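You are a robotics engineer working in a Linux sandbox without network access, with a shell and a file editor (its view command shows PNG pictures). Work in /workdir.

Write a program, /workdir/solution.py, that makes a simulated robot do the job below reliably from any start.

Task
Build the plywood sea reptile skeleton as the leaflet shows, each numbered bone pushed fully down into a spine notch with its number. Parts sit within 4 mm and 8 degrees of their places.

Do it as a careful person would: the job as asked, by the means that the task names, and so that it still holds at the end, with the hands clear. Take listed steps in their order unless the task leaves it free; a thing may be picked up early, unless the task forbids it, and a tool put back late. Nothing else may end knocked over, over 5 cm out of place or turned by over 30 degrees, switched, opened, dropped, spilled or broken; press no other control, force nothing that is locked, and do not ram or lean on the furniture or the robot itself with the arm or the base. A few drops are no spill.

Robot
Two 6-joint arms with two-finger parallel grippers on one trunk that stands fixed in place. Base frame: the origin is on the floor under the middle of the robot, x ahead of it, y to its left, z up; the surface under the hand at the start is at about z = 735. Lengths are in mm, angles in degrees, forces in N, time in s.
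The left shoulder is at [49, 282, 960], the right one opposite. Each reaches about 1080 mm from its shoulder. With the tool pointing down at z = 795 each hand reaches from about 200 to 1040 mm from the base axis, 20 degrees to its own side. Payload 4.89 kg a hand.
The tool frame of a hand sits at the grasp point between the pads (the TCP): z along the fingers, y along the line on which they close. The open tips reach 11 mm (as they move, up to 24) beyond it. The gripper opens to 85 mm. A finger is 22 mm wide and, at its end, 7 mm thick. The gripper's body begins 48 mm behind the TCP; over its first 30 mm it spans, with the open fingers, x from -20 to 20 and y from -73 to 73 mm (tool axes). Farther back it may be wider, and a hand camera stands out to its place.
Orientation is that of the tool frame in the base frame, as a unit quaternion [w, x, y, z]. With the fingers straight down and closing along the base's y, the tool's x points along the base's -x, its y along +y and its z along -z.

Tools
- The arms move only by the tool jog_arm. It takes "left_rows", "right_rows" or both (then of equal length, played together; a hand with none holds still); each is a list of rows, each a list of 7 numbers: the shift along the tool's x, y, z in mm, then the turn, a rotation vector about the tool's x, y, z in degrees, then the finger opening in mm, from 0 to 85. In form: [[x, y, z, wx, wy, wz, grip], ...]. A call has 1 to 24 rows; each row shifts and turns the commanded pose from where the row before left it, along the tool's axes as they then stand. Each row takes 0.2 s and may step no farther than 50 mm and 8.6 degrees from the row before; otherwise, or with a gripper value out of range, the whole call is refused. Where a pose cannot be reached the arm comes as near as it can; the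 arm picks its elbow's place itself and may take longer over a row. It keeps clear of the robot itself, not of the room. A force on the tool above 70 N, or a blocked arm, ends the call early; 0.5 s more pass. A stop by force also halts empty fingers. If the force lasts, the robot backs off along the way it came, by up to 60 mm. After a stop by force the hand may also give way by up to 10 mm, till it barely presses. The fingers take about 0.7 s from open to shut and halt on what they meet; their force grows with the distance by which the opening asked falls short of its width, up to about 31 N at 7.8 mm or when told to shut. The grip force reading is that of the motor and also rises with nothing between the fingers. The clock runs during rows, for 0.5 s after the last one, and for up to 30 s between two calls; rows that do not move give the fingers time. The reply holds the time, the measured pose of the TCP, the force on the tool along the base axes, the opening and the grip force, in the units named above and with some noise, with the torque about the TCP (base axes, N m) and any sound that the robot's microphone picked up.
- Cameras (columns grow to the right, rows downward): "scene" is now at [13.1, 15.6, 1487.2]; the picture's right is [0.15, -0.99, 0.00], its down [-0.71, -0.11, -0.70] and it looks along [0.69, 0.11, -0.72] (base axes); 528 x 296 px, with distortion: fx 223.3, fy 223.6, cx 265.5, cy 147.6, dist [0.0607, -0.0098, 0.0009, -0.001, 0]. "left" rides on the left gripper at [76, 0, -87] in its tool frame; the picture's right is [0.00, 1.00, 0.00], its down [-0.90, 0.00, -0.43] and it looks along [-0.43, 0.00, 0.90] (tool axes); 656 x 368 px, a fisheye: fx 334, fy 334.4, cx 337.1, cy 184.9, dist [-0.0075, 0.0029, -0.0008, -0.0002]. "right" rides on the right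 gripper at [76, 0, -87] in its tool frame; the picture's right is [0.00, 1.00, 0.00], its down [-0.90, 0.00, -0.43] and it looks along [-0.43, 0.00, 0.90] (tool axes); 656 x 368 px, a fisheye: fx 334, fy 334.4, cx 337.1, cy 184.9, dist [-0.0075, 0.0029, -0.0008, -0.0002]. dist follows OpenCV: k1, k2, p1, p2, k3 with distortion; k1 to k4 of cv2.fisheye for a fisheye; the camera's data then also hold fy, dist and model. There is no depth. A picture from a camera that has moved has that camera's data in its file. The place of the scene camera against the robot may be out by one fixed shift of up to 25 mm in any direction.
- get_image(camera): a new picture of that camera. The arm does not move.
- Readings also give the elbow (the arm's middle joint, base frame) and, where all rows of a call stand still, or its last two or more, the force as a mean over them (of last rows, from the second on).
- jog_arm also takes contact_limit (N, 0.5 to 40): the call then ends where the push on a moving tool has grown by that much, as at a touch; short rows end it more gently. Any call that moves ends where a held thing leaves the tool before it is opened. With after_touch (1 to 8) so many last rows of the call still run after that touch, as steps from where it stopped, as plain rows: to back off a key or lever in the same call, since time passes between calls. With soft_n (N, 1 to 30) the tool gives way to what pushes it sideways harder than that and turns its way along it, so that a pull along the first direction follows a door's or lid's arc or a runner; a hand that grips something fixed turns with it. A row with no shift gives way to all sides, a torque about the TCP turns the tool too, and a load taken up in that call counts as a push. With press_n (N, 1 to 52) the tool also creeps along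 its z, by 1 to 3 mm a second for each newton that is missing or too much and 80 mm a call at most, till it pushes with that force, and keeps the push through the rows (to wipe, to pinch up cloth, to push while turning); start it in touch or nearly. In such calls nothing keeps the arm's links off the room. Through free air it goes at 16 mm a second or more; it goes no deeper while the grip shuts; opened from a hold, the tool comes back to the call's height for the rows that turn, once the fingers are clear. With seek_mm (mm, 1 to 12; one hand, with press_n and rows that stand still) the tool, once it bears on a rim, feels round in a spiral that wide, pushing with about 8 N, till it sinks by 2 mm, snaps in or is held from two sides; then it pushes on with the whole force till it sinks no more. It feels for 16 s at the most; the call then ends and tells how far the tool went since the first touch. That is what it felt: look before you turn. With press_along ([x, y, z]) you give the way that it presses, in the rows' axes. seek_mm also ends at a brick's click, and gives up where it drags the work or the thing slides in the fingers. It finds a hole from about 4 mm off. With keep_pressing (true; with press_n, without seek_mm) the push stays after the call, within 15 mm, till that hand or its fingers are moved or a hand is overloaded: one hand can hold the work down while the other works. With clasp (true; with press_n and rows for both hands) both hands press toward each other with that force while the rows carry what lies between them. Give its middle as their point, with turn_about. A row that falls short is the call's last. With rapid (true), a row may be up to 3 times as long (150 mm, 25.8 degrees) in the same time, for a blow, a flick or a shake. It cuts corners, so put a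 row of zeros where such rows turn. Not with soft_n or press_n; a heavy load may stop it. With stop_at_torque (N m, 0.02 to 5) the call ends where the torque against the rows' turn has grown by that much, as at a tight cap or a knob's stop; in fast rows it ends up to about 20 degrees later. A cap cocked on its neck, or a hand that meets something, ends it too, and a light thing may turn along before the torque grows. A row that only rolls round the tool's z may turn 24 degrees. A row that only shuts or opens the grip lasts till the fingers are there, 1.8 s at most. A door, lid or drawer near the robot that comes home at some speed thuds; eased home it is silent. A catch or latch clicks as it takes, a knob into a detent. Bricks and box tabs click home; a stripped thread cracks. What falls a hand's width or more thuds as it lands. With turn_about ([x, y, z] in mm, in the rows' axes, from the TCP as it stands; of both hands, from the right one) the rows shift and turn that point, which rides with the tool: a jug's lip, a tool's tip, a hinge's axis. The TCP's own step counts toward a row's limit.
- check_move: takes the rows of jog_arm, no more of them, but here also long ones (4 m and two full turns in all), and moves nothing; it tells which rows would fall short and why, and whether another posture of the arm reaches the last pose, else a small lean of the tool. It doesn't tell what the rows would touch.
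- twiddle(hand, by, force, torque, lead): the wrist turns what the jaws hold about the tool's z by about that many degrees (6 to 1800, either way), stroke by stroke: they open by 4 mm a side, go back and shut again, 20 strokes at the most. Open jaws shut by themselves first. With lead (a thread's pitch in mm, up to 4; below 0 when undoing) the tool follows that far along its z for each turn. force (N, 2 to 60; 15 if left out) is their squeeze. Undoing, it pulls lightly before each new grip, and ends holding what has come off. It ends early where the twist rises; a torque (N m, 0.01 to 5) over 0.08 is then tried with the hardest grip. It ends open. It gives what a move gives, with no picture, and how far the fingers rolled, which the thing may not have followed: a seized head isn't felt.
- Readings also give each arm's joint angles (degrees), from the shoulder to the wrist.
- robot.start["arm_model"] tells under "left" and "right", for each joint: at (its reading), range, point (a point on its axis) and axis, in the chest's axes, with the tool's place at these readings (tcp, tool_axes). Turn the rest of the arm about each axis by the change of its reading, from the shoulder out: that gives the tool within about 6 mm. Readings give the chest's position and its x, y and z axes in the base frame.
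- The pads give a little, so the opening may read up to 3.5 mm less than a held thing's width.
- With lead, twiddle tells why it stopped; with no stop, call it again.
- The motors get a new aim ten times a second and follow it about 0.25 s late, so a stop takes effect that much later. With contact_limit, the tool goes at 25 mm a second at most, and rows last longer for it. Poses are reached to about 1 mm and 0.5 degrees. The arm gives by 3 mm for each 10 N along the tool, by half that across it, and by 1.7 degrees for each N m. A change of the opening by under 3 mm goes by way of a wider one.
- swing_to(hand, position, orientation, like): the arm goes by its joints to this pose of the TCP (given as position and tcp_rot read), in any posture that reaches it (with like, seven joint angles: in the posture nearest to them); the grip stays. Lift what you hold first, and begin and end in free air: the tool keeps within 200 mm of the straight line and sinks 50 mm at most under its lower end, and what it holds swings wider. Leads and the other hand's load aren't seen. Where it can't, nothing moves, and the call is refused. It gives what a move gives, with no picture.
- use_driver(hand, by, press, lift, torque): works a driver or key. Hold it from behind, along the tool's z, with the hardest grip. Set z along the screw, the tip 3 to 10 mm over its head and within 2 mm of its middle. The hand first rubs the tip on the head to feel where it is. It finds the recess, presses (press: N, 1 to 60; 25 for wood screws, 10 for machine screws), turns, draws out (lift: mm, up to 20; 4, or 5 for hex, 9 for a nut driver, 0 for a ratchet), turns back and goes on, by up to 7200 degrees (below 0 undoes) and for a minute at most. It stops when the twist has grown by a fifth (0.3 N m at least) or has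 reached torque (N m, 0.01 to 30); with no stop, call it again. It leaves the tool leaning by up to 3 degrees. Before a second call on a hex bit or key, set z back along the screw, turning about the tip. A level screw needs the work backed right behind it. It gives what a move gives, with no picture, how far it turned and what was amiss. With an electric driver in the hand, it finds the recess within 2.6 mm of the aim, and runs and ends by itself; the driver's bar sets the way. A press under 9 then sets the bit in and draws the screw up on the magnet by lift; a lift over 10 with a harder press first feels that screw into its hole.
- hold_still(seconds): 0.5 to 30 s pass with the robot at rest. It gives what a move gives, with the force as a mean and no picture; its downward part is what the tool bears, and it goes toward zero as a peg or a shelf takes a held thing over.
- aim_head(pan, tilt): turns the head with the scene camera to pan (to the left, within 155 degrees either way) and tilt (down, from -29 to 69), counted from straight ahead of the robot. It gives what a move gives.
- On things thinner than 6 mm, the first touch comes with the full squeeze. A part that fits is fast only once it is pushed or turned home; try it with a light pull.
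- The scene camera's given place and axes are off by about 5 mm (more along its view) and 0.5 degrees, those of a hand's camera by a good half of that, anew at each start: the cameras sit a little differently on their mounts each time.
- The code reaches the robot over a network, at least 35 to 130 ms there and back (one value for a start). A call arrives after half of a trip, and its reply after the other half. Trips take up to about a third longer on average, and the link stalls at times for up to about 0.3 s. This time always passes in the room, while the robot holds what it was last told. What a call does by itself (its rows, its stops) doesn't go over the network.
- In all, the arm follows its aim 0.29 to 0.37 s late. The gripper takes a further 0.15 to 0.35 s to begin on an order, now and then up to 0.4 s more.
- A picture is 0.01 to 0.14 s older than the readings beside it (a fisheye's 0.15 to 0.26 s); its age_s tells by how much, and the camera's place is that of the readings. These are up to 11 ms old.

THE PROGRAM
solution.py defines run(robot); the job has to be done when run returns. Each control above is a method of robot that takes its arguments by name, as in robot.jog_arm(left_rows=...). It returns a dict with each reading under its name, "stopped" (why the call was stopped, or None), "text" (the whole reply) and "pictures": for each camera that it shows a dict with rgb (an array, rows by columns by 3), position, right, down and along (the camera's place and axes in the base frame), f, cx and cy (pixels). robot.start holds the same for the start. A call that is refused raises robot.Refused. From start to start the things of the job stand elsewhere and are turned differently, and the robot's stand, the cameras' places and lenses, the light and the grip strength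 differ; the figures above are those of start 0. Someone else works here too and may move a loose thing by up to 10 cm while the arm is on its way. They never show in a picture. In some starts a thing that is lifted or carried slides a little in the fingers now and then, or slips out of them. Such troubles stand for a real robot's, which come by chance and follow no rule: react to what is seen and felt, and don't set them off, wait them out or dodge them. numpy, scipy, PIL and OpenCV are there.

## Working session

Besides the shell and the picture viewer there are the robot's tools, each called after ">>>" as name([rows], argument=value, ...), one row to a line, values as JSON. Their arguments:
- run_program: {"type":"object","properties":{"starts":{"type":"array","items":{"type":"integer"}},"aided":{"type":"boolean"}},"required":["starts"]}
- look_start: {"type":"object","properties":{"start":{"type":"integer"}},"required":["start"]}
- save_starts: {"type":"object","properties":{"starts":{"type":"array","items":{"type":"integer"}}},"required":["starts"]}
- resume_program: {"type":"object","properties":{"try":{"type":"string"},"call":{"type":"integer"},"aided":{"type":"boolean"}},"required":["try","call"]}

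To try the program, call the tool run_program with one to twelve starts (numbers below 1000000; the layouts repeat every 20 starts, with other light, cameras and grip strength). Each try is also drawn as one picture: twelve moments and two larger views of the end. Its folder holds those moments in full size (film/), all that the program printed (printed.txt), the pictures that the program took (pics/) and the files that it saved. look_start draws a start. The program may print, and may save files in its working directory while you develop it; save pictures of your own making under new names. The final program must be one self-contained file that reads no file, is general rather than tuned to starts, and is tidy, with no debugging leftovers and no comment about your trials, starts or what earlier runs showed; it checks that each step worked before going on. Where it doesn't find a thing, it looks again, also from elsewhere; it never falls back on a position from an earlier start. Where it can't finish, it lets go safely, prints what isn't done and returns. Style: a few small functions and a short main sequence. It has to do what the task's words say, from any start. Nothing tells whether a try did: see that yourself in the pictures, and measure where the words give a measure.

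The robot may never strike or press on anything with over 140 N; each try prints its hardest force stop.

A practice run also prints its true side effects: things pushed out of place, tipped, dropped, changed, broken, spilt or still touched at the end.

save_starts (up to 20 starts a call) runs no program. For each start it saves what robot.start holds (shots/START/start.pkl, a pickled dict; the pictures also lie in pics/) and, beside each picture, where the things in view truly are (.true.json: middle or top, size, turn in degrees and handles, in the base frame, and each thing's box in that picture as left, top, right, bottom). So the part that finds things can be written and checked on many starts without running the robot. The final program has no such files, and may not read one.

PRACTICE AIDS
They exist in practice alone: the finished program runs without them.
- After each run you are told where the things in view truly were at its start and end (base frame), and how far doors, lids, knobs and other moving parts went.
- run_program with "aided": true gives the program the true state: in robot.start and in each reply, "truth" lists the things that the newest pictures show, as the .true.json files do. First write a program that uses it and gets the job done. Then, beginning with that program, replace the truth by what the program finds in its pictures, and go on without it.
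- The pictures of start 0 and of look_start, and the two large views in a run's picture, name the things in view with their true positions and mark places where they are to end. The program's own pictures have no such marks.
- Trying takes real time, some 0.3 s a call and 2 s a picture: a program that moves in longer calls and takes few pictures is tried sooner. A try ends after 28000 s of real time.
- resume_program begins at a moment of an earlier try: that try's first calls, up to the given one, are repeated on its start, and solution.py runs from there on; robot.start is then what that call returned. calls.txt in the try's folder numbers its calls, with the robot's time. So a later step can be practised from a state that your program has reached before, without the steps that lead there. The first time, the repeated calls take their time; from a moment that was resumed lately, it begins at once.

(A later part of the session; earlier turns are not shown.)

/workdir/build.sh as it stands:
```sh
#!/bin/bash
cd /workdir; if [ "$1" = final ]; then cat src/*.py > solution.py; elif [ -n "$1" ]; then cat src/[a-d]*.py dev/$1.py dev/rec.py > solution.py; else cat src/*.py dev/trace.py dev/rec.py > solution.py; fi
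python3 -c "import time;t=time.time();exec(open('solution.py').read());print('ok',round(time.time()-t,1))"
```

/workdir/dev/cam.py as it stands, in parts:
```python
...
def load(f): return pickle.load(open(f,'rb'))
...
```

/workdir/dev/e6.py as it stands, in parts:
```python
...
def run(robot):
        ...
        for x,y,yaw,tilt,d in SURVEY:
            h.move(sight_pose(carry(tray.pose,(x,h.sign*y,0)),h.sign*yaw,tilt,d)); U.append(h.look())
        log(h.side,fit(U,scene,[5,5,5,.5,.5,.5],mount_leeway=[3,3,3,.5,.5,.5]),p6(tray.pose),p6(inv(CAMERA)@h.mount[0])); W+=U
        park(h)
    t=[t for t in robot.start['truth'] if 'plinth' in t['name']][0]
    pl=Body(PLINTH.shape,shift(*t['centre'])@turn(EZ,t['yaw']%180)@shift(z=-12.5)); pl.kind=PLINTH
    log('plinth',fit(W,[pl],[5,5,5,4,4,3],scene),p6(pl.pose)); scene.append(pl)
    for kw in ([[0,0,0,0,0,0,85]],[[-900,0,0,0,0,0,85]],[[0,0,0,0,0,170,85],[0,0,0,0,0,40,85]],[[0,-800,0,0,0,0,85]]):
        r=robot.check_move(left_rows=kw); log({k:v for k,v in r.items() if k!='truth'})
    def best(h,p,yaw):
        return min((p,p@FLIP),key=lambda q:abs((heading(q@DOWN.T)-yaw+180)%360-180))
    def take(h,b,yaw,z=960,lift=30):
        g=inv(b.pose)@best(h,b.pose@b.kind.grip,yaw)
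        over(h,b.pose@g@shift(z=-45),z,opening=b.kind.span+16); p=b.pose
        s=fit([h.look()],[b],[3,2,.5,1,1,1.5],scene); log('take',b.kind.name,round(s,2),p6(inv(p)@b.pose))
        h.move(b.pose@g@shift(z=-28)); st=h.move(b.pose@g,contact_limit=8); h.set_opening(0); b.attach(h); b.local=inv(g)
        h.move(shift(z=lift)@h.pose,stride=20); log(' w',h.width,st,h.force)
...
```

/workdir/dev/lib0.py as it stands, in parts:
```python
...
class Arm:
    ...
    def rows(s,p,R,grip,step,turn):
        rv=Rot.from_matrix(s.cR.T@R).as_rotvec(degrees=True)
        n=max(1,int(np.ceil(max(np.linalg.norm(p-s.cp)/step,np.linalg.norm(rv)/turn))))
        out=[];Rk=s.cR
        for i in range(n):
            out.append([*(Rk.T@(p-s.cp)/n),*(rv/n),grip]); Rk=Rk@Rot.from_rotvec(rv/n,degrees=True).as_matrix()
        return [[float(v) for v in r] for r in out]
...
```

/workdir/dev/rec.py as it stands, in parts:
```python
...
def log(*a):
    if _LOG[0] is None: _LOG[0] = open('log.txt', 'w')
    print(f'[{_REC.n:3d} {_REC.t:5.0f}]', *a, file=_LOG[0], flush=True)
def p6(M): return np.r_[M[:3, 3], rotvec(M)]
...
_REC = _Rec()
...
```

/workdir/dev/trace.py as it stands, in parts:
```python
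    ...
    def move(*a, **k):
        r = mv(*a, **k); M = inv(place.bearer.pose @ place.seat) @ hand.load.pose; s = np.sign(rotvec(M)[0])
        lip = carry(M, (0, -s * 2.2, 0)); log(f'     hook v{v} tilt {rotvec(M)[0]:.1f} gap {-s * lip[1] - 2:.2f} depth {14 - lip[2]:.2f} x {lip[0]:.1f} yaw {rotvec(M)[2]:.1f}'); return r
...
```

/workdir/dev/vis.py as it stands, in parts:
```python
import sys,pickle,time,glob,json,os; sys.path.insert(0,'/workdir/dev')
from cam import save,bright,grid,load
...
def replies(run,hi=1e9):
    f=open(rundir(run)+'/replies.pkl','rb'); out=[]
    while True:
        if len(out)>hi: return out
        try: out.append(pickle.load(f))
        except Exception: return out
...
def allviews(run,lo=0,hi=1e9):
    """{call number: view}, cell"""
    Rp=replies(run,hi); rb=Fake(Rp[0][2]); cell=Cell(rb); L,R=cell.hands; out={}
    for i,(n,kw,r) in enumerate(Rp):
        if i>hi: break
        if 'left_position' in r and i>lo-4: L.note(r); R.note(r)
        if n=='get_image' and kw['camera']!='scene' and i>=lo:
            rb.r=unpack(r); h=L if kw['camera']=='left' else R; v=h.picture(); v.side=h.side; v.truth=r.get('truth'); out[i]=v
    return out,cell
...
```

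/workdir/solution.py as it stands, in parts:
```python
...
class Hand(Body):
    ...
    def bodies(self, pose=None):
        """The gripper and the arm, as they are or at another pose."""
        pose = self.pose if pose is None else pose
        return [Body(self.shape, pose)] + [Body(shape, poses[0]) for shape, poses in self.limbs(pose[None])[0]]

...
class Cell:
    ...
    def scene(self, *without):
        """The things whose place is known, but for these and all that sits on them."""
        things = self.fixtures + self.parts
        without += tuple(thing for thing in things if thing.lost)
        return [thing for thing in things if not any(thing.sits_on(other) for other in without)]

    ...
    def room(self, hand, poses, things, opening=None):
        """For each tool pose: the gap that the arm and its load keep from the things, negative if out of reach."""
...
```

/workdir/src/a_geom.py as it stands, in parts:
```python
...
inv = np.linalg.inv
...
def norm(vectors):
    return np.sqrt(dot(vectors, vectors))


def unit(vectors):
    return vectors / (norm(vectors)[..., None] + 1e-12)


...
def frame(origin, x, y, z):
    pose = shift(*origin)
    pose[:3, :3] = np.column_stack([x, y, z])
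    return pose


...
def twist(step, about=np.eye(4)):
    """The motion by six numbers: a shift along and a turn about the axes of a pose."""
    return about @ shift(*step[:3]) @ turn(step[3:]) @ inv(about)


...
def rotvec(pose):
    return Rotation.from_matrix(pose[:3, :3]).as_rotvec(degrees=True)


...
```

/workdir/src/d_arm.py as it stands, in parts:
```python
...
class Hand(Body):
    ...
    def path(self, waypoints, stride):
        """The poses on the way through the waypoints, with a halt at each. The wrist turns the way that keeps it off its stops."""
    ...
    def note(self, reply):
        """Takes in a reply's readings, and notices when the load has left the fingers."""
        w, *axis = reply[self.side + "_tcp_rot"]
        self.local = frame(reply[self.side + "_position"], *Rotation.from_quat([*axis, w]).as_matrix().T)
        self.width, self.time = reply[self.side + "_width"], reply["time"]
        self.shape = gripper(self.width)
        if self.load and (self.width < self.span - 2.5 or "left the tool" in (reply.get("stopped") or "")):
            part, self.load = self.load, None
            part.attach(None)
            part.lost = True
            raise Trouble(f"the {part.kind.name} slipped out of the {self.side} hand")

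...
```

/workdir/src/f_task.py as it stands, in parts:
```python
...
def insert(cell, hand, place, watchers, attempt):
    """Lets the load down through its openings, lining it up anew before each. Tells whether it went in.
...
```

```bash
cd /workdir && cat >> dev/trace.py <<'E'

_reach = Cell.reach
def _reach2(cell, hand, target):
    route = cell.route(hand, target)
    if not route:
        things = cell.scene(hand) + hand.other.bodies()
        log(f'   NO ROUTE {hand.side} from {p6(hand.pose)} to {p6(target)} room {cell.room(hand, [hand.pose, target], things)} load {hand.load and hand.load.kind.name} other {p6(hand.other.pose)}')
        return False
    ok = hand.move(*route)
    if not ok: log(f'   SHORT {hand.side} at {p6(hand.pose)} to {p6(target)} via {[p6(r).round() for r in route]} stopped {_REC.last.get("stopped")}')
    return ok
Cell.reach = _reach2
E
./build.sh; cat dev/rec.py | head -50
```

```text
ok 1.3


# ======================= dev only
import pickle as _pk, time as _time
np.set_printoptions(suppress=True, precision=2, linewidth=200)
_LOG = [None]; _LIMIT = 2500; _REAL = 5000; _T0 = _time.time()
class _Abort(BaseException): pass
def log(*a):
    if _LOG[0] is None: _LOG[0] = open('log.txt', 'w')
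    print(f'[{_REC.n:3d} {_REC.t:5.0f}]', *a, file=_LOG[0], flush=True)
def p6(M): return np.r_[M[:3, 3], rotvec(M)]
class _Rec:
    n = 0; t = 0; truth = None; last = {}
    def bind(s, robot):
        s.robot, s.start, s.Refused, s.f = robot, robot.start, robot.Refused, open('replies.pkl', 'wb')
        s.keep('start', {}, robot.start); return s
    def keep(s, name, kw, r):
        s.last = r if 'left_force' in r else s.last; s.t = r.get('time', s.t); s.truth = r.get('truth', s.truth)
        q = dict(r); q['pictures'] = {k: dict(P, rgb=cv2.imencode('.jpg', np.asarray(P['rgb']), [1, 97, cv2.IMWRITE_JPEG_SAMPLING_FACTOR, cv2.IMWRITE_JPEG_SAMPLING_FACTOR_444])[1]) for k, P in (r.get('pictures') or {}).items()}
        _pk.dump((name, kw, q), s.f); s.f.flush()
    def __getattr__(s, name):
        def call(*a, **kw):
            if s.t > _LIMIT or _time.time() - _T0 > _REAL: raise _Abort()
            r = getattr(s.robot, name)(*a, **kw); s.n += 1; s.keep(name, kw, r)
            if r.get('stopped') and 'as much as was asked' not in r['stopped']: log('STOP', r['stopped'][:150])
            return r
        return call
_REC = _Rec()
_run = run
def run(robot):
    try: _run(_REC.bind(robot))
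    except _Abort: print('ABORTED by the dev time limit')
    except Exception:
        import traceback; log(traceback.format_exc()); print(traceback.format_exc()[-600:])
    import resource
    log('END real', round(_time.time() - _T0), 'cpu', round(_time.process_time()), 'rss MB', resource.getrusage(resource.RUSAGE_SELF).ru_maxrss // 1024)
```

>>> run_program(starts=[76,84,86,88,92,93,98], aided=true)

```text
start 76: the program ran to its end; ended at 1356 s after 1040 calls; force stops 0; side effects: none; picture: runs/023_start76/film.png
truly, at the start (base frame, mm): dark plinth middle [411.0, -12.0, 754.0], turned -5.0 degrees; forked stand middle [720.0, 335.0, 795.0], turned -87.0 degrees; forked stand middle [715.0, 420.0, 795.0], turned -87.0 degrees; long spine middle [735.0, 42.0, 788.0], turned -87.0 degrees; neck bone middle [501.0, -277.0, 765.0], turned -87.0 degrees; neck bone middle [466.0, 407.0, 765.0], turned -87.0 degrees; neck bone middle [530.0, 316.0, 765.0], turned -87.0 degrees; flipper pair middle [653.0, 372.0, 778.0], turned -87.0 degrees; flipper pair middle [588.0, 369.0, 778.0], turned -87.0 degrees; smallest rib middle [565.0, -364.0, 775.0], turned -87.0 degrees; smallest rib middle [526.0, 410.0, 775.0], turned -87.0 degrees; small rib middle [625.0, -260.0, 779.0], turned -87.0 degrees; small rib middle [695.0, -352.0, 779.0], turned -87.0 degrees; large rib middle [630.0, -355.0, 784.0], turned -87.0 degrees; large rib middle [749.0, -244.0, 784.0], turned -87.0 degrees; largest rib middle [689.0, -242.0, 788.0], turned -87.0 degrees
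truly, at the end (base frame, mm): dark plinth middle [522.0, 25.0, 756.0], turned -87.0 degrees; forked stand middle [525.0, -30.0, 808.0], turned -177.0 degrees; forked stand middle [520.0, 79.0, 808.0], turned -177.0 degrees; long spine middle [522.0, 31.0, 888.0], turned -87.0 degrees; neck bone middle [517.0, 140.0, 885.0], turned 3.0 degrees; neck bone middle [515.0, 188.0, 906.0], turned -178.0 degrees; neck bone middle [516.0, 164.0, 896.0], turned -176.0 degrees; flipper pair middle [518.0, 114.0, 865.0], turned -177.0 degrees; flipper pair middle [527.0, -65.0, 859.0], turned -177.0 degrees; smallest rib middle [525.0, -41.0, 864.0], turned -177.0 degrees; smallest rib middle [519.0, 90.0, 865.0], turned -177.0 degrees; small rib middle [520.0, 68.0, 862.0], turned 3.0 degrees; small rib middle [525.0, -19.0, 861.0], turned 3.0 degrees; large rib middle [524.0, 3.0, 858.0], turned 2.0 degrees; large rib middle [521.0, 47.0, 858.0], turned 3.0 degrees; largest rib middle [522.0, 25.0, 854.0], turned 3.0 degrees
Trouble: the left hand finds no clear way
Trouble: the rib 3 slipped out of the right hand
Trouble: the rib 4 slipped out of the right hand
The skeleton is built.

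start 84: the program ran to its end; ended at 997 s after 811 calls; force stops 0; side effects: none; picture: runs/023_start84/film.png
truly, at the start (base frame, mm): dark plinth middle [623.0, 137.0, 756.0], turned -143.0 degrees; forked stand middle [903.0, 315.0, 795.0], turned -90.0 degrees; forked stand middle [904.0, 400.0, 795.0], turned -90.0 degrees; long spine middle [901.0, 21.0, 788.0], turned -90.0 degrees; neck bone middle [649.0, -283.0, 765.0], turned -90.0 degrees; neck bone middle [654.0, 402.0, 765.0], turned -90.0 degrees; neck bone middle [713.0, 307.0, 765.0], turned -90.0 degrees; flipper pair middle [838.0, 356.0, 778.0], turned -90.0 degrees; flipper pair middle [773.0, 356.0, 778.0], turned -90.0 degrees; smallest rib middle [708.0, -373.0, 775.0], turned -90.0 degrees; smallest rib middle [714.0, 402.0, 775.0], turned -90.0 degrees; small rib middle [774.0, -274.0, 779.0], turned -90.0 degrees; small rib middle [838.0, -369.0, 779.0], turned -90.0 degrees; large rib middle [774.0, -369.0, 784.0], turned -90.0 degrees; large rib middle [899.0, -265.0, 784.0], turned -90.0 degrees; largest rib middle [839.0, -259.0, 788.0], turned -90.0 degrees
truly, at the end (base frame, mm): dark plinth middle [689.0, 17.0, 756.0], turned -91.0 degrees; forked stand middle [689.0, -38.0, 808.0], turned 179.0 degrees; forked stand middle [690.0, 72.0, 808.0], turned 179.0 degrees; long spine middle [689.0, 23.0, 888.0], turned -91.0 degrees; neck bone middle [691.0, 133.0, 885.0], turned -1.0 degrees; neck bone middle [691.0, 181.0, 906.0], turned 180.0 degrees; neck bone middle [691.0, 157.0, 896.0], turned 179.0 degrees; flipper pair middle [690.0, 107.0, 865.0], turned 180.0 degrees; flipper pair middle [688.0, -73.0, 859.0], turned 179.0 degrees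; smallest rib middle [690.0, 83.0, 865.0], turned -1.0 degrees; smallest rib middle [689.0, -49.0, 864.0], turned 179.0 degrees; small rib middle [690.0, 61.0, 862.0], turned 0.0 degrees; small rib middle [689.0, -27.0, 861.0], turned 0.0 degrees; large rib middle [689.0, -5.0, 858.0], turned -1.0 degrees; large rib middle [690.0, 39.0, 858.0], turned -1.0 degrees; largest rib middle [689.0, 17.0, 854.0], turned 0.0 degrees
The skeleton is built.

start 86: the program ran to its end; ended at 1029 s after 790 calls; force stops 0; side effects: none; picture: runs/023_start86/film.png
truly, at the start (base frame, mm): dark plinth middle [475.0, 132.0, 756.0], turned 131.0 degrees; forked stand middle [745.0, 376.0, 795.0], turned -95.0 degrees; forked stand middle [752.0, 461.0, 795.0], turned -95.0 degrees; long spine middle [721.0, 83.0, 788.0], turned -95.0 degrees; neck bone middle [446.0, -201.0, 765.0], turned -95.0 degrees; neck bone middle [503.0, 482.0, 765.0], turned -95.0 degrees; neck bone middle [555.0, 382.0, 765.0], turned -95.0 degrees; flipper pair middle [684.0, 422.0, 778.0], turned -95.0 degrees; flipper pair middle [619.0, 427.0, 778.0], turned -95.0 degrees; smallest rib middle [498.0, -295.0, 775.0], turned -95.0 degrees; smallest rib middle [563.0, 477.0, 775.0], turned -95.0 degrees; small rib middle [571.0, -201.0, 779.0], turned -95.0 degrees; small rib middle [628.0, -301.0, 779.0], turned -95.0 degrees; large rib middle [563.0, -296.0, 784.0], turned -95.0 degrees; large rib middle [697.0, -202.0, 784.0], turned -95.0 degrees; largest rib middle [637.0, -192.0, 788.0], turned -95.0 degrees
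truly, at the end (base frame, mm): dark plinth middle [508.0, 96.0, 756.0], turned 85.0 degrees; forked stand middle [504.0, 41.0, 808.0], turned 175.0 degrees; forked stand middle [513.0, 151.0, 808.0], turned 175.0 degrees; long spine middle [509.0, 102.0, 888.0], turned -95.0 degrees; neck bone middle [518.0, 211.0, 885.0], turned -6.0 degrees; neck bone middle [522.0, 259.0, 906.0], turned -5.0 degrees; neck bone middle [520.0, 235.0, 896.0], turned 175.0 degrees; flipper pair middle [516.0, 186.0, 865.0], turned 175.0 degrees; flipper pair middle [501.0, 6.0, 859.0], turned 175.0 degrees; smallest rib middle [514.0, 161.0, 865.0], turned -5.0 degrees; smallest rib middle [503.0, 30.0, 864.0], turned 175.0 degrees; small rib middle [512.0, 140.0, 862.0], turned -5.0 degrees; small rib middle [505.0, 52.0, 861.0], turned -5.0 degrees; large rib middle [506.0, 74.0, 858.0], turned -5.0 degrees; large rib middle [510.0, 117.0, 858.0], turned -5.0 degrees; largest rib middle [508.0, 96.0, 854.0], turned -5.0 degrees
The skeleton is built.

start 88: the program ran to its end; ended at 1244 s after 958 calls; force stops 0; side effects: none; picture: runs/023_start88/film.png
truly, at the start (base frame, mm): dark plinth middle [678.0, 174.0, 756.0], turned -103.0 degrees; forked stand middle [905.0, 400.0, 795.0], turned -90.0 degrees; forked stand middle [905.0, 485.0, 795.0], turned -90.0 degrees; long spine middle [905.0, 106.0, 788.0], turned -90.0 degrees; neck bone middle [655.0, -200.0, 765.0], turned -90.0 degrees; neck bone middle [655.0, 485.0, 765.0], turned -90.0 degrees; neck bone middle [715.0, 390.0, 765.0], turned -90.0 degrees; flipper pair middle [840.0, 440.0, 778.0], turned -90.0 degrees; flipper pair middle [775.0, 440.0, 778.0], turned -90.0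 degrees; smallest rib middle [715.0, -290.0, 775.0], turned -90.0 degrees; smallest rib middle [715.0, 485.0, 775.0], turned -90.0 degrees; small rib middle [780.0, -190.0, 779.0], turned -90.0 degrees; small rib middle [845.0, -285.0, 779.0], turned -90.0 degrees; large rib middle [780.0, -285.0, 784.0], turned -90.0 degrees; large rib middle [905.0, -180.0, 784.0], turned -90.0 degrees; largest rib middle [845.0, -175.0, 788.0], turned -90.0 degrees
truly, at the end (base frame, mm): dark plinth middle [693.0, 101.0, 756.0], turned -90.0 degrees; forked stand middle [693.0, 46.0, 808.0], turned 180.0 degrees; forked stand middle [694.0, 155.0, 808.0], turned 180.0 degrees; long spine middle [693.0, 94.0, 888.0], turned 90.0 degrees; neck bone middle [694.0, -15.0, 885.0], turned 0.0 degrees; neck bone middle [694.0, -63.0, 906.0], turned -180.0 degrees; neck bone middle [693.0, -39.0, 896.0], turned 180.0 degrees; flipper pair middle [693.0, 191.0, 859.0], turned -180.0 degrees; flipper pair middle [693.0, 10.0, 865.0], turned -180.0 degrees; smallest rib middle [693.0, 166.0, 864.0], turned 0.0 degrees; smallest rib middle [693.0, 34.0, 865.0], turned -180.0 degrees; small rib middle [693.0, 144.0, 861.0], turned 0.0 degrees; small rib middle [694.0, 56.0, 862.0], turned 0.0 degrees; large rib middle [693.0, 79.0, 858.0], turned 1.0 degrees; large rib middle [694.0, 123.0, 858.0], turned 0.0 degrees; largest rib middle [693.0, 101.0, 854.0], turned 0.0 degrees
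Trouble: the rib 3 slipped out of the right hand
Trouble: the rib 3 slipped out of the left hand
The skeleton is built.

start 92: the program ran to its end; ended at 985 s after 764 calls; force stops 0; side effects: none; picture: runs/023_start92/film.png
truly, at the start (base frame, mm): dark plinth middle [566.0, 75.0, 756.0], turned -21.0 degrees; forked stand middle [757.0, 349.0, 795.0], turned -90.0 degrees; forked stand middle [757.0, 434.0, 795.0], turned -90.0 degrees; long spine middle [757.0, 55.0, 788.0], turned -90.0 degrees; neck bone middle [506.0, -250.0, 765.0], turned -90.0 degrees; neck bone middle [507.0, 435.0, 765.0], turned -90.0 degrees; neck bone middle [567.0, 340.0, 765.0], turned -90.0 degrees; flipper pair middle [692.0, 389.0, 778.0], turned -90.0 degrees; flipper pair middle [627.0, 389.0, 778.0], turned -90.0 degrees; smallest rib middle [566.0, -340.0, 775.0], turned -90.0 degrees; smallest rib middle [567.0, 435.0, 775.0], turned -90.0 degrees; small rib middle [631.0, -241.0, 779.0], turned -90.0 degrees; small rib middle [696.0, -336.0, 779.0], turned -90.0 degrees; large rib middle [631.0, -336.0, 784.0], turned -90.0 degrees; large rib middle [756.0, -231.0, 784.0], turned -90.0 degrees; largest rib middle [696.0, -226.0, 788.0], turned -90.0 degrees
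truly, at the end (base frame, mm): dark plinth middle [545.0, 49.0, 756.0], turned 90.0 degrees; forked stand middle [545.0, -6.0, 808.0], turned 180.0 degrees; forked stand middle [546.0, 105.0, 808.0], turned 180.0 degrees; long spine middle [546.0, 55.0, 888.0], turned -91.0 degrees; neck bone middle [547.0, 165.0, 885.0], turned -1.0 degrees; neck bone middle [547.0, 213.0, 906.0], turned -180.0 degrees; neck bone middle [547.0, 189.0, 896.0], turned 179.0 degrees; flipper pair middle [546.0, 139.0, 865.0], turned 179.0 degrees; flipper pair middle [544.0, -40.0, 859.0], turned 179.0 degrees; smallest rib middle [546.0, 115.0, 865.0], turned 0.0 degrees; smallest rib middle [545.0, -17.0, 864.0], turned -178.0 degrees; small rib middle [546.0, 93.0, 862.0], turned 0.0 degrees; small rib middle [545.0, 5.0, 861.0], turned -1.0 degrees; large rib middle [545.0, 27.0, 858.0], turned 0.0 degrees; large rib middle [546.0, 71.0, 858.0], turned 0.0 degrees; largest rib middle [545.0, 50.0, 854.0], turned -1.0 degrees
The skeleton is built.

start 93: the program ran to its end; ended at 1189 s after 959 calls; force stops 0; side effects: none; picture: runs/023_start93/film.png
truly, at the start (base frame, mm): dark plinth middle [682.0, -52.0, 756.0], turned -161.0 degrees; forked stand middle [849.0, 305.0, 795.0], turned -90.0 degrees; forked stand middle [849.0, 390.0, 795.0], turned -90.0 degrees; long spine middle [848.0, 11.0, 788.0], turned -90.0 degrees; neck bone middle [596.0, -294.0, 765.0], turned -90.0 degrees; neck bone middle [599.0, 391.0, 765.0], turned -90.0 degrees; neck bone middle [659.0, 296.0, 765.0], turned -90.0 degrees; flipper pair middle [784.0, 345.0, 778.0], turned -90.0 degrees; flipper pair middle [719.0, 346.0, 778.0], turned -90.0 degrees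; smallest rib middle [656.0, -384.0, 775.0], turned -90.0 degrees; smallest rib middle [659.0, 391.0, 775.0], turned -90.0 degrees; small rib middle [721.0, -284.0, 779.0], turned -90.0 degrees; small rib middle [786.0, -380.0, 779.0], turned -90.0 degrees; large rib middle [721.0, -379.0, 784.0], turned -90.0 degrees; large rib middle [847.0, -275.0, 784.0], turned -90.0 degrees; largest rib middle [787.0, -270.0, 788.0], turned -90.0 degrees
truly, at the end (base frame, mm): dark plinth middle [635.0, 6.0, 756.0], turned -90.0 degrees; forked stand middle [635.0, -49.0, 808.0], turned 180.0 degrees; forked stand middle [635.0, 61.0, 808.0], turned 180.0 degrees; long spine middle [635.0, 12.0, 888.0], turned -90.0 degrees; neck bone middle [635.0, 122.0, 885.0], turned 0.0 degrees; neck bone middle [635.0, 170.0, 906.0], turned -179.0 degrees; neck bone middle [635.0, 146.0, 896.0], turned -180.0 degrees; flipper pair middle [635.0, 96.0, 865.0], turned 180.0 degrees; flipper pair middle [635.0, -84.0, 859.0], turned -180.0 degrees; smallest rib middle [635.0, 72.0, 865.0], turned 0.0 degrees; smallest rib middle [635.0, -60.0, 864.0], turned 180.0 degrees; small rib middle [635.0, 50.0, 862.0], turned 0.0 degrees; small rib middle [635.0, -38.0, 861.0], turned -1.0 degrees; large rib middle [635.0, -16.0, 858.0], turned -1.0 degrees; large rib middle [635.0, 28.0, 858.0], turned -1.0 degrees; largest rib middle [635.0, 6.0, 854.0], turned -1.0 degrees
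The skeleton is built.

start 98: the program ran to its end; ended at 1199 s after 906 calls; force stops 0; side effects: none; picture: runs/023_start98/film.png
truly, at the start (base frame, mm): dark plinth middle [678.0, 35.0, 756.0], turned 75.0 degrees; forked stand middle [786.0, 299.0, 795.0], turned -90.0 degrees; forked stand middle [787.0, 384.0, 795.0], turned -90.0 degrees; long spine middle [786.0, 5.0, 788.0], turned -90.0 degrees; neck bone middle [536.0, -301.0, 765.0], turned -90.0 degrees; neck bone middle [537.0, 384.0, 765.0], turned -90.0 degrees; neck bone middle [596.0, 289.0, 765.0], turned -90.0 degrees; flipper pair middle [721.0, 339.0, 778.0], turned -90.0 degrees; flipper pair middle [656.0, 339.0, 778.0], turned -90.0 degrees; smallest rib middle [596.0, -391.0, 775.0], turned -90.0 degrees; smallest rib middle [597.0, 384.0, 775.0], turned -90.0 degrees; small rib middle [661.0, -291.0, 779.0], turned -90.0 degrees; small rib middle [726.0, -386.0, 779.0], turned -90.0 degrees; large rib middle [661.0, -386.0, 784.0], turned -90.0 degrees; large rib middle [786.0, -281.0, 784.0], turned -90.0 degrees; largest rib middle [726.0, -276.0, 788.0], turned -90.0 degrees
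truly, at the end (base frame, mm): dark plinth middle [575.0, -1.0, 756.0], turned 90.0 degrees; forked stand middle [575.0, -56.0, 808.0], turned -180.0 degrees; forked stand middle [575.0, 54.0, 808.0], turned -180.0 degrees; long spine middle [575.0, 5.0, 888.0], turned -90.0 degrees; neck bone middle [575.0, 115.0, 885.0], turned 0.0 degrees; neck bone middle [575.0, 163.0, 906.0], turned 179.0 degrees; neck bone middle [575.0, 139.0, 896.0], turned -180.0 degrees; flipper pair middle [575.0, 89.0, 865.0], turned -180.0 degrees; flipper pair middle [575.0, -91.0, 859.0], turned -180.0 degrees; smallest rib middle [575.0, 65.0, 865.0], turned 0.0 degrees; smallest rib middle [575.0, -67.0, 864.0], turned -180.0 degrees; small rib middle [575.0, 43.0, 862.0], turned 0.0 degrees; small rib middle [575.0, -45.0, 861.0], turned 0.0 degrees; large rib middle [575.0, -23.0, 858.0], turned 0.0 degrees; large rib middle [575.0, 21.0, 858.0], turned 0.0 degrees; largest rib middle [575.0, -1.0, 854.0], turned 0.0 degrees
Trouble: the flipper pair slipped out of the left hand
The skeleton is built.
```

```bash
cd /workdir && cp final_v1.py solution.py; for s in 76 84 86 88 92 93 98; do echo "== $s"; grep -h "SHORT\|TROUBLE\|STOP\|END\|NO PLAN\|DRAG\|SET DOWN\|STRAIGHTEN\|PRESS" runs/023_start$s/log.txt | cut -c1-420; grep -c "NO ROUTE" runs/023_start$s/log.txt; done; grep -B4 -A4 "no clear way" runs/023_start76/log.txt | cut -c1-420
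```

```text
== 76
[ 45    62]    SHORT right at [ 624.   -304.2   942.8     0.18 -180.      0.18] to [ 621.34 -310.74  946.89    0.    180.      0.  ] via [array([ 621., -311.,  947.,    0.,  180.,    0.])] stopped None
[ 84   145]    SHORT left at [343.6   -8.5  819.7  131.77 120.     4.46] to [352.33  -7.65 822.68 131.11 120.05   4.3 ] via [array([352.,  -8., 823., 131., 120.,   4.])] stopped None
[ 84   145] TROUBLE in travel : the left hand finds no clear way
[347   440] STOP stopped in row 14 (right hand): the held thing left the tool; the commanded pose is now the measured one
[347   440] TROUBLE in travel : the rib 3 slipped out of the right hand
[369   470]    SHORT left at [ 397.9   519.1  1088.4     0.18 -180.      0.36] to [ 400.  520. 1080.    0.  180.    0.] via [array([ 400.,  520., 1080.,    0.,  180.,    0.])] stopped None
[547   716] STOP stopped in row 11 (right hand): the held thing left the tool; the commanded pose is now the measured one
[547   716] TROUBLE in travel : the rib 4 slipped out of the right hand
[569   746]    SHORT left at [ 392.4   520.4  1077.1    -0.36  179.54   -0.72] to [ 400.  520. 1080.    0.  180.    0.] via [array([ 400.,  520., 1080.,    0.,  180.,    0.])] stopped None
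[861  1145]    SHORT right at [ 357.    105.8  1047.6   -23.8   135.55    8.87] to [ 360.33  108.24 1053.29  -23.85  135.28    9.4 ] via [array([ 360.,  108., 1053.,  -24.,  135.,    9.])] stopped None
[949  1253]    SHORT right at [ 393.8  -522.   1076.4    -0.18  179.66    0.36] to [ 400. -520. 1080.    0.  180.    0.] via [array([ 659.,  161.,  806.,    5., -178.,   -0.]), array([ 652.,  154., 1080.,    5., -178.,   -0.]), array([ 400., -520., 1080.,    0.,  180.,    0.]), array([ 400., -520., 1080.,    0.,  180.,    0.]), array([ 400., -520., 1080.,    0.,  180.,    0.])] stopped None
[1040  1356] END real 2374 cpu 262 rss MB 558
0
== 84
[811   997] END real 1760 cpu 145 rss MB 612
0
== 86
[790  1029] END real 1847 cpu 138 rss MB 554
1
== 88
[354   460] STOP stopped in row 16 (right hand): the held thing left the tool; the commanded pose is now the measured one
[354   460] TROUBLE in travel : the rib 3 slipped out of the right hand
[429   582] TROUBLE in pick : the rib 3 slipped out of the left hand
[430   584] STOP stopped in row 2 (left hand): the held thing left the tool; the commanded pose is now the measured one
[430   584]    SHORT left at [ 830.7   128.6   788.1   109.59 -110.72   29.54] to [ 829.6   128.3   855.6   109.65 -110.78   29.71] via [array([ 830.,  128.,  856.,  110., -111.,   30.])] stopped stopped in row 2 (left hand): the held thing left the tool; the commanded pose is now the measured one
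[958  1244] END real 2191 cpu 238 rss MB 603
0
== 92
[764   985] END real 1725 cpu 136 rss MB 524
1
== 93
[959  1189] END real 2083 cpu 164 rss MB 609
1
== 98
[110   178]    SHORT right at [ 393.9  -518.   1083.2     0.    179.77   -0.18] to [ 400. -520. 1080.    0.  180.    0.] via [array([ 400., -520., 1080.,    0.,  180.,    0.])] stopped None
[435   566]    SHORT left at [ 397.4   513.2  1080.4    -0.18  179.77   -0.72] to [ 400.  520. 1080.    0.  180.    0.] via [array([ 400.,  520., 1080.,    0.,  180.,    0.])] stopped None
[437   572]    SHORT left at [ 462.4    94.3  1002.9    23.82  135.8    -8.88] to [ 459.26   84.74 1006.39   23.85  135.28   -9.4 ] via [array([ 459.,   85., 1006.,   24.,  135.,   -9.])] stopped None
[508   657] STOP stopped in row 8 (left hand): the held thing left the tool; the commanded pose is now the measured one
[508   657] TROUBLE in travel : the flipper pair slipped out of the left hand
[645   858]    SHORT right at [ 536.   -380.3   833.7     0.18  180.      0.9 ] to [ 536.28 -385.52  840.     -0.07 -180.      0.04] via [array([ 536., -386.,  840.,   -0., -180.,    0.])] stopped None
[719   955]    SHORT right at [ 543.   -299.6   846.3    -0.   -179.89    0.18] to [ 536.35 -300.51  842.96   -0.07 -180.      0.04] via [array([ 536., -301.,  843.,   -0., -180.,    0.])] stopped None
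[906  1199] END real 2108 cpu 172 rss MB 533
1
[ 81   107] surveyed tray [735.16  35.65 744.3   -0.01  -0.01   2.94] leaflet [ 79.94 -31.71   0.     0.     0.    -2.67] plinth False [412.25 -12.1  740.92  -5.35  -0.63 174.88] skull False [ 717.26 -250.3   743.96   -1.15   -0.14   83.53] (57.9s)
[ 81   107] PLAN plinth #0 try 1 at [412.25 -12.1  740.92  -5.35  -0.63 174.88]
[ 81   107]   plan left grip [  55.      0.     38.5   127.28 -127.28   -0.  ] span 18.0 lean 4/0 out [ 0.  0. 20.] to tray [-212.    0.    0.   -0.   -0.  -90.] (0.3s)
[ 84   145]    SHORT left at [343.6   -8.5  819.7  131.77 120.     4.46] to [352.33  -7.65 822.68 131.11 120.05   4.3 ] via [array([352.,  -8., 823., 131., 120.,   4.])] stopped None
[ 84   145] TROUBLE in travel : the left hand finds no clear way
[ 84   145] PLAN plinth #0 try 2 at [412.25 -12.1  740.92  -5.35  -0.63 174.88]
[ 84   145]   plan right grip [ 55.     0.    38.5  127.28 127.28   0.  ] span 18.0 lean 4/0 out [ 0.  0. 20.] to tray [-212.    0.    0.    0.    0.   90.] (0.3s)
[ 89   155]    fit plinth v1 0.81 d[ 0.03 -0.38  0.17  1.01 -0.04 -0.11]  (0.2s)
[ 93   159]     creep True to 0.0: off [-0.59  0.08 -0.12] F [-0.3, 0.4, 0.0] (0.0s)
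```

```bash
cd /workdir && cat > dev/t60.py <<'E'
import sys; sys.path.insert(0,'/workdir/dev')
from vis import *
def pose(r,s):
    w,*a=r[s+'_tcp_rot']; return frame(r[s+'_position'],*Rotation.from_quat([*a,w]).as_matrix().T)
for run in sys.argv[1:]:
    R=[(n,kw,{k:v for k,v in r.items() if k!='pictures'}) for n,kw,r in replies(run)]; last=R[0][2]; rows=[]
    for i,(n,kw,r) in enumerate(R):
        if n=='jog_arm' and not r['stopped']:
            s='left' if 'left_rows' in kw else 'right'; M=M0=pose(last,s)
            for row in kw[s+'_rows']: M=M@twist(np.array(row[:6]))
            miss=pose(r,s)[:3,3]-M[:3,3]; d=M[:3,3]-M0[:3,3]
            nx=next((q for _,_,q in R[i+1:] if s+'_position' in q),r); still=R[min(i+1,len(R)-1)]
            rows.append((norm(d),norm(miss)))
            if norm(miss)>6.5: print(run,i,s,'d',d.round(),'miss',miss.round(1),'along',round(miss@unit(d),1),'rot',norm(rotvec(inv(M)@pose(r,s))).round(2),'dt',round(r['time']-last['time'],1),'rows',len(kw[s+'_rows']),'next',still[0],(pose(nx,s)[:3,3]-M[:3,3]).round(1) if s+'_rows' not in still[1] else '')
        if 'left_position' in r: last=r
    A=np.array(rows); print(run,[ (lo,len(B),B[:,1].mean().round(1),B[:,1].max().round(1)) for lo,hi in ((0,30),(30,150),(150,300),(300,500),(500,2000)) for B in [A[(A[:,0]>=lo)&(A[:,0]<hi)]]])
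E
./py dev/t60.py 023_start76 023_start98 023_start84 023_start93 | sed 's/np.float64//g'
```

```text
023_start76 45 right d [ 227.  209. -130.] miss [ 2.6  6.5 -4.1] along 7.4 rot 0.16 dt 2.5 rows 8 next jog_arm 
023_start76 84 left d [ -52. -527. -260.] miss [-8.8 -0.7 -3.1] along 2.7 rot 0.57 dt 3.6 rows 14 next jog_arm [-8.  -0.7 -3.1]
023_start76 369 left d [-91. 615. 100.] miss [-2.5 -0.9  8.3] along 0.8 rot 0.28 dt 5.8 rows 14 next jog_arm [-2.6 -0.9  7.8]
023_start76 569 left d [-91. 615.  99.] miss [-7.6  0.3 -2.3] along 1.0 rot 0.63 dt 5.8 rows 14 next jog_arm [-7.3  0.  -2.2]
023_start76 949 right d [-260. -681.  274.] miss [-5.7 -2.5 -4.4] along 2.5 rot 0.49 dt 6.6 rows 24 next jog_arm [-5.8 -2.6 -3.5]
023_start76 [(0, 427, (1.0), (3.3)), (30, 70, (2.0), (4.6)), (150, 55, (2.8), (5.4)), (300, 36, (3.8), (8.1)), (500, 21, (4.6), (9.4))]
023_start98 45 right d [ 256.  176. -133.] miss [ 2.4 -5.9 -2.3] along -0.4 rot 0.32 dt 2.5 rows 8 next hold_still [ 2.3 -6.1 -2.5]
023_start98 110 right d [-322. -714.  260.] miss [-5.8  2.   3.7] along 1.7 rot 0.27 dt 4.8 rows 19 next jog_arm [-5.3  1.5  3.8]
023_start98 435 left d [-174.  588.  109.] miss [-2.6 -6.8  0.4] along -5.6 rot 0.53 dt 4.0 rows 14 next jog_arm [-2.4 -6.5  0.6]
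023_start98 437 left d [  62. -428.  -75.] miss [ 3.2  9.1 -2.6] along -8.0 rot 0.44 dt 2.8 rows 10 next jog_arm 
023_start98 645 right d [  80. -431. -170.] miss [-0.3  5.2 -6.3] along -2.6 rot 0.6 dt 3.1 rows 11 next jog_arm [ 0.2  5.5 -6. ]
023_start98 719 right d [  77. -113. -153.] miss [6.7 0.9 3.3] along -0.5 rot 0.15 dt 2.1 rows 6 next jog_arm [6.6 1.  2.9]
023_start98 768 right d [-171. -635.   99.] miss [ 2.8  0.3 -6.2] along -1.9 rot 0.43 dt 4.3 rows 15 next jog_arm [ 3.5  0.1 -6. ]
023_start98 [(0, 394, (0.9), (3.3)), (30, 41, (2.1), (4.5)), (150, 52, (3.1), (7.5)), (300, 35, (3.5), (10.0)), (500, 14, (4.3), (7.3))]
023_start84 [(0, 350, (0.8), (2.4)), (30, 31, (1.5), (2.8)), (150, 53, (1.8), (4.5)), (300, 27, (2.5), (5.4)), (500, 9, (3.2), (5.0))]
023_start93 959 left d [-203.  635.   98.] miss [-3.7  1.4  5.9] along 3.3 rot 0.35 dt 11.1 rows 15 next jog_arm 
023_start93 [(0, 429, (0.7), (2.0)), (30, 31, (1.7), (4.2)), (150, 51, (2.0), (4.6)), (300, 30, (2.5), (4.3)), (500, 12, (3.7), (7.1))]
```

```bash
cd /workdir && ./py dev/t60.py 018_start* 2>/dev/null | tail -1 >/dev/null; for r in $(ls runs | grep -E "^01[78]"); do ./py dev/t60.py $r | tail -1 | sed 's/np.float64//g'; done; cat src/c_vision.py | sed -n '62,400p'
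```

```text
017_start40 [(0, 503, (0.8), (3.3)), (30, 95, (1.8), (4.8)), (150, 70, (2.0), (4.2)), (300, 34, (2.3), (4.8)), (500, 23, (3.5), (6.3))]
017_start44 [(0, 543, (1.0), (4.2)), (30, 42, (2.4), (4.7)), (150, 54, (2.7), (7.4)), (300, 29, (3.6), (5.9)), (500, 9, (5.1), (8.8))]
017_start46 [(0, 476, (0.6), (2.0)), (30, 63, (1.0), (2.2)), (150, 51, (1.3), (3.2)), (300, 29, (1.8), (3.6)), (500, 20, (2.3), (4.3))]
017_start48 [(0, 530, (1.0), (3.5)), (30, 64, (2.4), (5.8)), (150, 51, (2.3), (4.3)), (300, 29, (3.3), (8.5)), (500, 13, (3.9), (7.5))]
017_start50 [(0, 556, (1.0), (3.1)), (30, 45, (2.3), (4.8)), (150, 50, (2.7), (6.6)), (300, 31, (3.3), (7.0)), (500, 12, (4.8), (8.8))]
017_start53 [(0, 600, (0.9), (3.0)), (30, 92, (2.1), (5.3)), (150, 61, (2.9), (5.1)), (300, 31, (3.6), (6.8)), (500, 17, (4.2), (7.4))]
017_start55 [(0, 525, (1.0), (3.2)), (30, 63, (2.2), (6.5)), (150, 53, (2.6), (6.4)), (300, 31, (3.4), (7.4)), (500, 16, (3.2), (7.6))]
018_start11 [(0, 444, (0.7), (2.2)), (30, 115, (1.5), (2.9)), (150, 57, (2.1), (4.1)), (300, 33, (2.4), (5.6)), (500, 15, (2.8), (4.4))]
018_start22 [(0, 392, (0.6), (1.9)), (30, 90, (1.0), (3.1)), (150, 50, (1.4), (3.3)), (300, 36, (1.7), (3.8)), (500, 22, (2.3), (3.6))]
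018_start28 [(0, 398, (0.6), (1.9)), (30, 92, (1.1), (2.6)), (150, 54, (1.2), (2.6)), (300, 29, (2.0), (3.6)), (500, 26, (2.2), (5.3))]
018_start32 [(0, 438, (0.7), (3.1)), (30, 93, (1.5), (3.4)), (150, 69, (1.9), (4.6)), (300, 37, (2.8), (5.5)), (500, 20, (2.7), (5.4))]
018_start53 [(0, 411, (1.0), (3.0)), (30, 73, (2.0), (4.2)), (150, 56, (2.5), (5.1)), (300, 34, (2.7), (5.8)), (500, 19, (3.4), (6.2))]
018_start55 [(0, 422, (0.9), (3.8)), (30, 81, (2.4), (5.7)), (150, 59, (2.8), (5.0)), (300, 31, (3.0), (5.5)), (500, 16, (4.4), (7.0))]

    def across(self, edges):
        """Where the edge points appear, and the picture's direction across them."""
        at = self.project(edges[:, 0])
        return at, unit(self.project(edges[:, 0] + edges[:, 1]) - at)[:, ::-1] * (1, -1)

    def sensitivity(self, points, normal):
        """Pixels across an edge for each mm that a point moves along x, y and z."""
        at = self.project(points)
        return np.column_stack([dot(self.project(points + 0.1 * e) - at, normal) * 10 for e in np.eye(3)])

    def peaks(self, at, normal, reach):
        """At each half pixel along the normals: how clear an edge peaks there (0 to 1), and its exact offset."""
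        steps = np.arange(-reach - 0.5, reach + 0.6, 0.5)
        gx, gy = (lookup(slope, at[:, None] + steps[:, None] * normal[:, None]) for slope in self.slopes)
        slope = gx * normal[:, None, :1] + gy * normal[:, None, 1:]
        strength = norm(slope) ** 5 / (dot(gx, gx) + dot(gy, gy) + 1e-9) ** 2
        left, mid, right = strength[:, :-2], strength[:, 1:-1], strength[:, 2:]
        between = np.clip((right - left) / np.maximum(2 * mid - left - right, 1e-6), -1, 1)
        return ((mid > left) & (mid >= right)) * mid ** 2 / (mid ** 2 + EDGE ** 2), steps[1:-1] + between / 4


def motion_rows(pull, points, about):
    pull = pull @ about[:3, :3]
    return np.hstack([pull, np.radians(np.cross(carry(inv(about), points), pull))])


def coarse_step(rows, clear, spread):
    """The step that puts most edge points near peaks. rows turn a step into pixel offsets."""
    every = len(rows) // 900 + 1
    rows, clear = rows[::every], clear[::every]

    def score(steps, stage):
        blur = max(2.5 - 0.3 * stage, 1)
        near = np.max([np.exp(-0.125 * (k / blur) ** 2) * np.roll(clear, k, axis=1) for k in range(-12, 13)], axis=0)
        index = np.clip(np.round(2 * steps @ rows.T).astype(int) + near.shape[1] // 2, 0, near.shape[1] - 1)
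        return near[np.arange(len(rows)), index].mean(1)

    return random_search(score, spread)


def fit(views, group, leeway, scene=(), about=None, mount_leeway=0.0):
    """Moves the first body of a rigid group (and the camera's mount) till its edges lie on those of the pictures.

    leeway is how far it may be off along and about its own axes, or those of about.
    Returns the share of its edges that match."""
    body, spread = group[0], np.maximum(np.concatenate([leeway, np.broadcast_to(mount_leeway, 6)]), 1e-4)
    about, total = body.pose @ shift(*body.shape.middle) if about is None else about, np.zeros(12)
    for stage, reach in enumerate((25, 2, 1.5, 1.2, 1, 1, 1)):
        if stage < 2:
            pairs = [(view, np.vstack([view.visible_edges(member, [*scene, *group]) for member in group])) for view in views]
            pairs = [(view, moved_edges(inv(body.pose), edges)) for view, edges in pairs if len(edges) > 8]
            if not pairs:
                return 0.0
        found = []
        for view, local in pairs:
            edges = moved_edges(body.pose, local)
            at, normal = view.across(edges)
            pull = view.sensitivity(edges[:, 0], normal)
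            rows = np.hstack([motion_rows(pull, edges[:, 0], about), -motion_rows(pull, edges[:, 0], view.pose)])
            found.append((rows, *view.peaks(at, normal, max(reach, 4))))
        rows, clear, offset = map(np.vstack, zip(*found))
        weight = clear * np.exp(-0.5 * (offset / reach) ** 2)
        offset, weight = offset[np.arange(len(rows)), weight.argmax(1)], weight.max(1)
        trust = weight / (reach * reach + 2 * offset ** 2)
        step = coarse_step(rows, clear, spread) if stage == 0 else np.linalg.solve(
            np.diag(spread ** -2) + rows.T @ (rows * trust[:, None]), rows.T @ (offset * trust) - total / spread ** 2)
        total += step
        body.pose = twist(step[:6], about) @ body.pose
        if np.any(mount_leeway):
            views[0].mount[0] = views[0].mount[0] @ twist(step[6:])
    return weight.mean()


def find_patch(views, corners, coloured, guess, spread):
    """The pose of a flat rectangle of one colour. It is sought along x, along y and about z from the guess."""
    u, v = np.random.default_rng(0).uniform(-0.12, 1.12, (2, 500, 1))
    points = corners[0] + u * (corners[1] - corners[0]) + v * (corners[3] - corners[0])
    inside = np.where((np.abs(u - 0.5) < 0.5) & (np.abs(v - 0.5) < 0.5), 1, -1)[:, 0]
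    votes = [(np.where(coloured(*np.moveaxis(view.rgb + 8.0, 2, 0)), 1, -1) * (view.rgb.max(2) > 35)).astype(np.float32)
             for view in views]

    def poses(steps):
        angle = np.radians(steps[:, 2:])
        return guess @ frames(steps * (1, 1, 0), np.cos(angle) * EX + np.sin(angle) * EY, EY)

    def score(steps, _):
        moved = carry(poses(steps), points)
        return sum(lookup(vote, view.project(moved)) @ inside for view, vote in zip(views, votes)) / len(points)

    return poses(random_search(score, np.array(spread))[None])[0]


# ---------------------------------------------------------------- finding a part wherever it lies

def strange_edges(view, scene):
    """For each pixel: how far off the nearest edge is that the scene doesn't explain, and that edge's normal."""
    gx, gy = view.slopes
    xx, xy, yy = dot(gx, gx), dot(gx, gy), dot(gy, gy)
    angle, power = np.arctan2(2 * xy, xx - yy) / 2, np.sqrt(xx + yy)
    normal, pixels = np.dstack([np.cos(angle), np.sin(angle)]), np.dstack(np.indices(power.shape)[::-1])
    ridge = (power > BOLD_EDGE) & (power >= lookup(power, pixels + normal)) & (power > lookup(power, pixels - normal))
    known = np.zeros(power.shape, np.uint8)
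    for body in scene:
        edges = view.visible_edges(body, scene)
        ends = np.stack([view.project(edges[:, 0] + s * edges[:, 1]) for s in (-2, 2)], 1)
        cv2.polylines(known, list(np.round(ends * 4).astype(np.int32)), False, 1, 2, shift=2)
    distance, nearest = distance_transform_edt(~ridge | (known > 0), return_indices=True)
    return distance.astype(np.float32), normal[tuple(nearest)]


def edge_cloud(views, scene, low, high):
    """The points in a box at which strange edges of several pictures meet: position, tangent and certainty."""
    maps = [strange_edges(view, scene) for view in views]
    directions = unit(np.random.default_rng(0).normal(size=(200, 3))).astype(np.float32)
    coarse = np.stack(np.mgrid[low[0]:high[0]:12, low[1]:high[1]:12, 0:1], -1)[:, :, 0]

    def fine(values):
        return cv2.resize(values.astype(np.float32), None, fx=6, fy=6)

    cloud = [np.zeros((0, 7))]
    for z in np.arange(low[2], high[2], 2):
        layer, hits = coarse + z * EZ, []
        for view, (distance, _) in zip(views, maps):
            away = norm(layer - view.pose[:3, 3])
            reach = np.where(away < 520, 0.4 + 1.2 * view.data["f"] / away, -1)
            hits.append(cv2.remap(distance, fine(view.project(layer)), None, cv2.INTER_LINEAR, borderValue=FAR) < fine(reach))
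        chosen = np.sum(hits, axis=0) >= 3
        points, hits = fine(layer)[chosen].astype(float), np.array(hits)[:, chosen].T
        free = clearance(points, scene) > 1.5
        points, hits = points[free], hits[free]
        if len(points):
            seen = np.array([view.shows(points, scene) for view in views]).T
            planes = np.stack([unit(view.sensitivity(points, lookup(normal, view.project(points))))
                               for view, (_, normal) in zip(views, maps)], 1).astype(np.float32)
            hits &= seen
            support = np.zeros((len(points), len(directions)), np.float32)
            for hit, plane in zip(hits.T, planes.swapaxes(0, 1)):
                support[hit] += np.exp(-(plane[hit] @ directions.T / 0.2) ** 2)
            weight = hits * np.exp(-(np.einsum("nvi,ni->nv", planes, directions[support.argmax(1)]) / 0.25) ** 2)
            spreads, axes = np.linalg.eigh(np.einsum("nv,nvi,nvj->nij", weight, planes, planes))
            certainty = (weight.sum(1) - 1.5) / np.maximum(seen.sum(1) - 1, 4)
            cloud.append(np.column_stack([points, axes[..., 0], certainty])[(certainty > 0.25) & (spreads[:, 1] > 0.08)])
    return np.vstack(cloud)


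def pair_frames(edges, first, second):
    """For pairs of edge points: a frame that the pair fixes, and numbers that describe the pair in that frame."""
    line = edges[second, :3] - edges[first, :3]
    a, b = (edges[k, 3:6] * np.sign(dot(edges[k, 3:6], line) + 1e-9)[:, None] for k in (first, second))
    poses = frames(edges[first, :3] + line / 2, line, a)
    a, b = (np.einsum("ni,nij->nj", tangent, poses[:, :3, :3]) for tangent in (a, b))
    useful = (a[:, 1] > 0.5) & (a[:, 0] > 0.05) & (norm(line) > 12)
    return poses[useful], np.column_stack([norm(line), 14 * a[:, :2], 14 * b])[useful]


def likely_poses(shape, cloud, scene):
    """Distinct poses that put many of the shape's edges on the cloud and keep it out of the scene, best first."""
    random, model, tree = np.random.default_rng(0), shape.edges[:, :2].reshape(-1, 6), cKDTree(cloud[:, :3])
    drawn = random.choice(len(cloud), (4000, 100), p=cloud[:, 6] ** 2 / (cloud[:, 6] ** 2).sum())
    near = norm(cloud[drawn[:, 1:], :3] - cloud[drawn[:, :1], :3]) < min(1.6 * shape.radius, 150)
    there, wanted = pair_frames(cloud, drawn[:, 0], drawn[np.arange(len(drawn)), 1 + near.argmax(1)])
    here, known = pair_frames(model, *random.integers(len(model), size=(2, 60000)))
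    poses = (there[:, None] @ inv(here)[cKDTree(known).query(wanted, 24)[1]]).reshape(-1, 4, 4)
    for count, keep in ((12, 6000), (50, 1200), (200, 500)):
        sample = model[random.choice(len(model), count)]
        distance, nearest = tree.query(carry(poses, sample[:, :3]), distance_upper_bound=5)
        match = np.vstack([cloud, np.zeros(7)])[nearest]
        parallel = dot(sample[:, 3:] @ poses[:, :3, :3].swapaxes(1, 2), match[..., 3:6]) ** 4
        score = (np.sqrt(match[..., 6]) * parallel * np.exp(-(distance / 3) ** 2)).mean(1)
        poses = poses[np.argsort(-score)[:keep]]
    taken = []
    for pose in poses:
        points = carry(pose, shape.points)
        if all(other.query(points)[0].mean() > 2 for other in taken) and -5 < gaps(shape, pose, scene)[0] < 6:
            taken.append(cKDTree(points))
            yield pose


def best_match(views, shape, cloud, scene):
    """The share of matching edges and the pose of the likeliest match. One place after another is tried till it is certain."""
    rated = [(0, None)]
    for count in (6, 4, 3, 3, 3, 3):
        guesses = [Body(shape, pose) for pose in islice(likely_poses(shape, cloud, scene), count)] if len(cloud) > 15 else []
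        rated += [(fit(views, [guess], (1.5, 1.5, 1.5, 3, 3, 3), scene), guess.pose) for guess in guesses]
        rated.sort(key=lambda pair: -pair[0])
        if not guesses or rated[0][0] > CERTAIN:
            break
        cloud = cloud[clearance(cloud[:, :3], guesses) > 8]
    return rated[0]Traceback (most recent call last):
  File "/workdir/dev/t60.py", line 6, in <module>
    R=[(n,kw,{k:v for k,v in r.items() if k!='pictures'}) for n,kw,r in replies(run)]; last=R[0][2]; rows=[]
                                                                        ~~~~~~~^^^^^
  File "/workdir/dev/vis.py", line 8, in replies
    f=open(rundir(run)+'/replies.pkl','rb'); out=[]
FileNotFoundError: [Errno 2] No such file or directory: '/workdir/runs/018_start40/replies.pkl'
```

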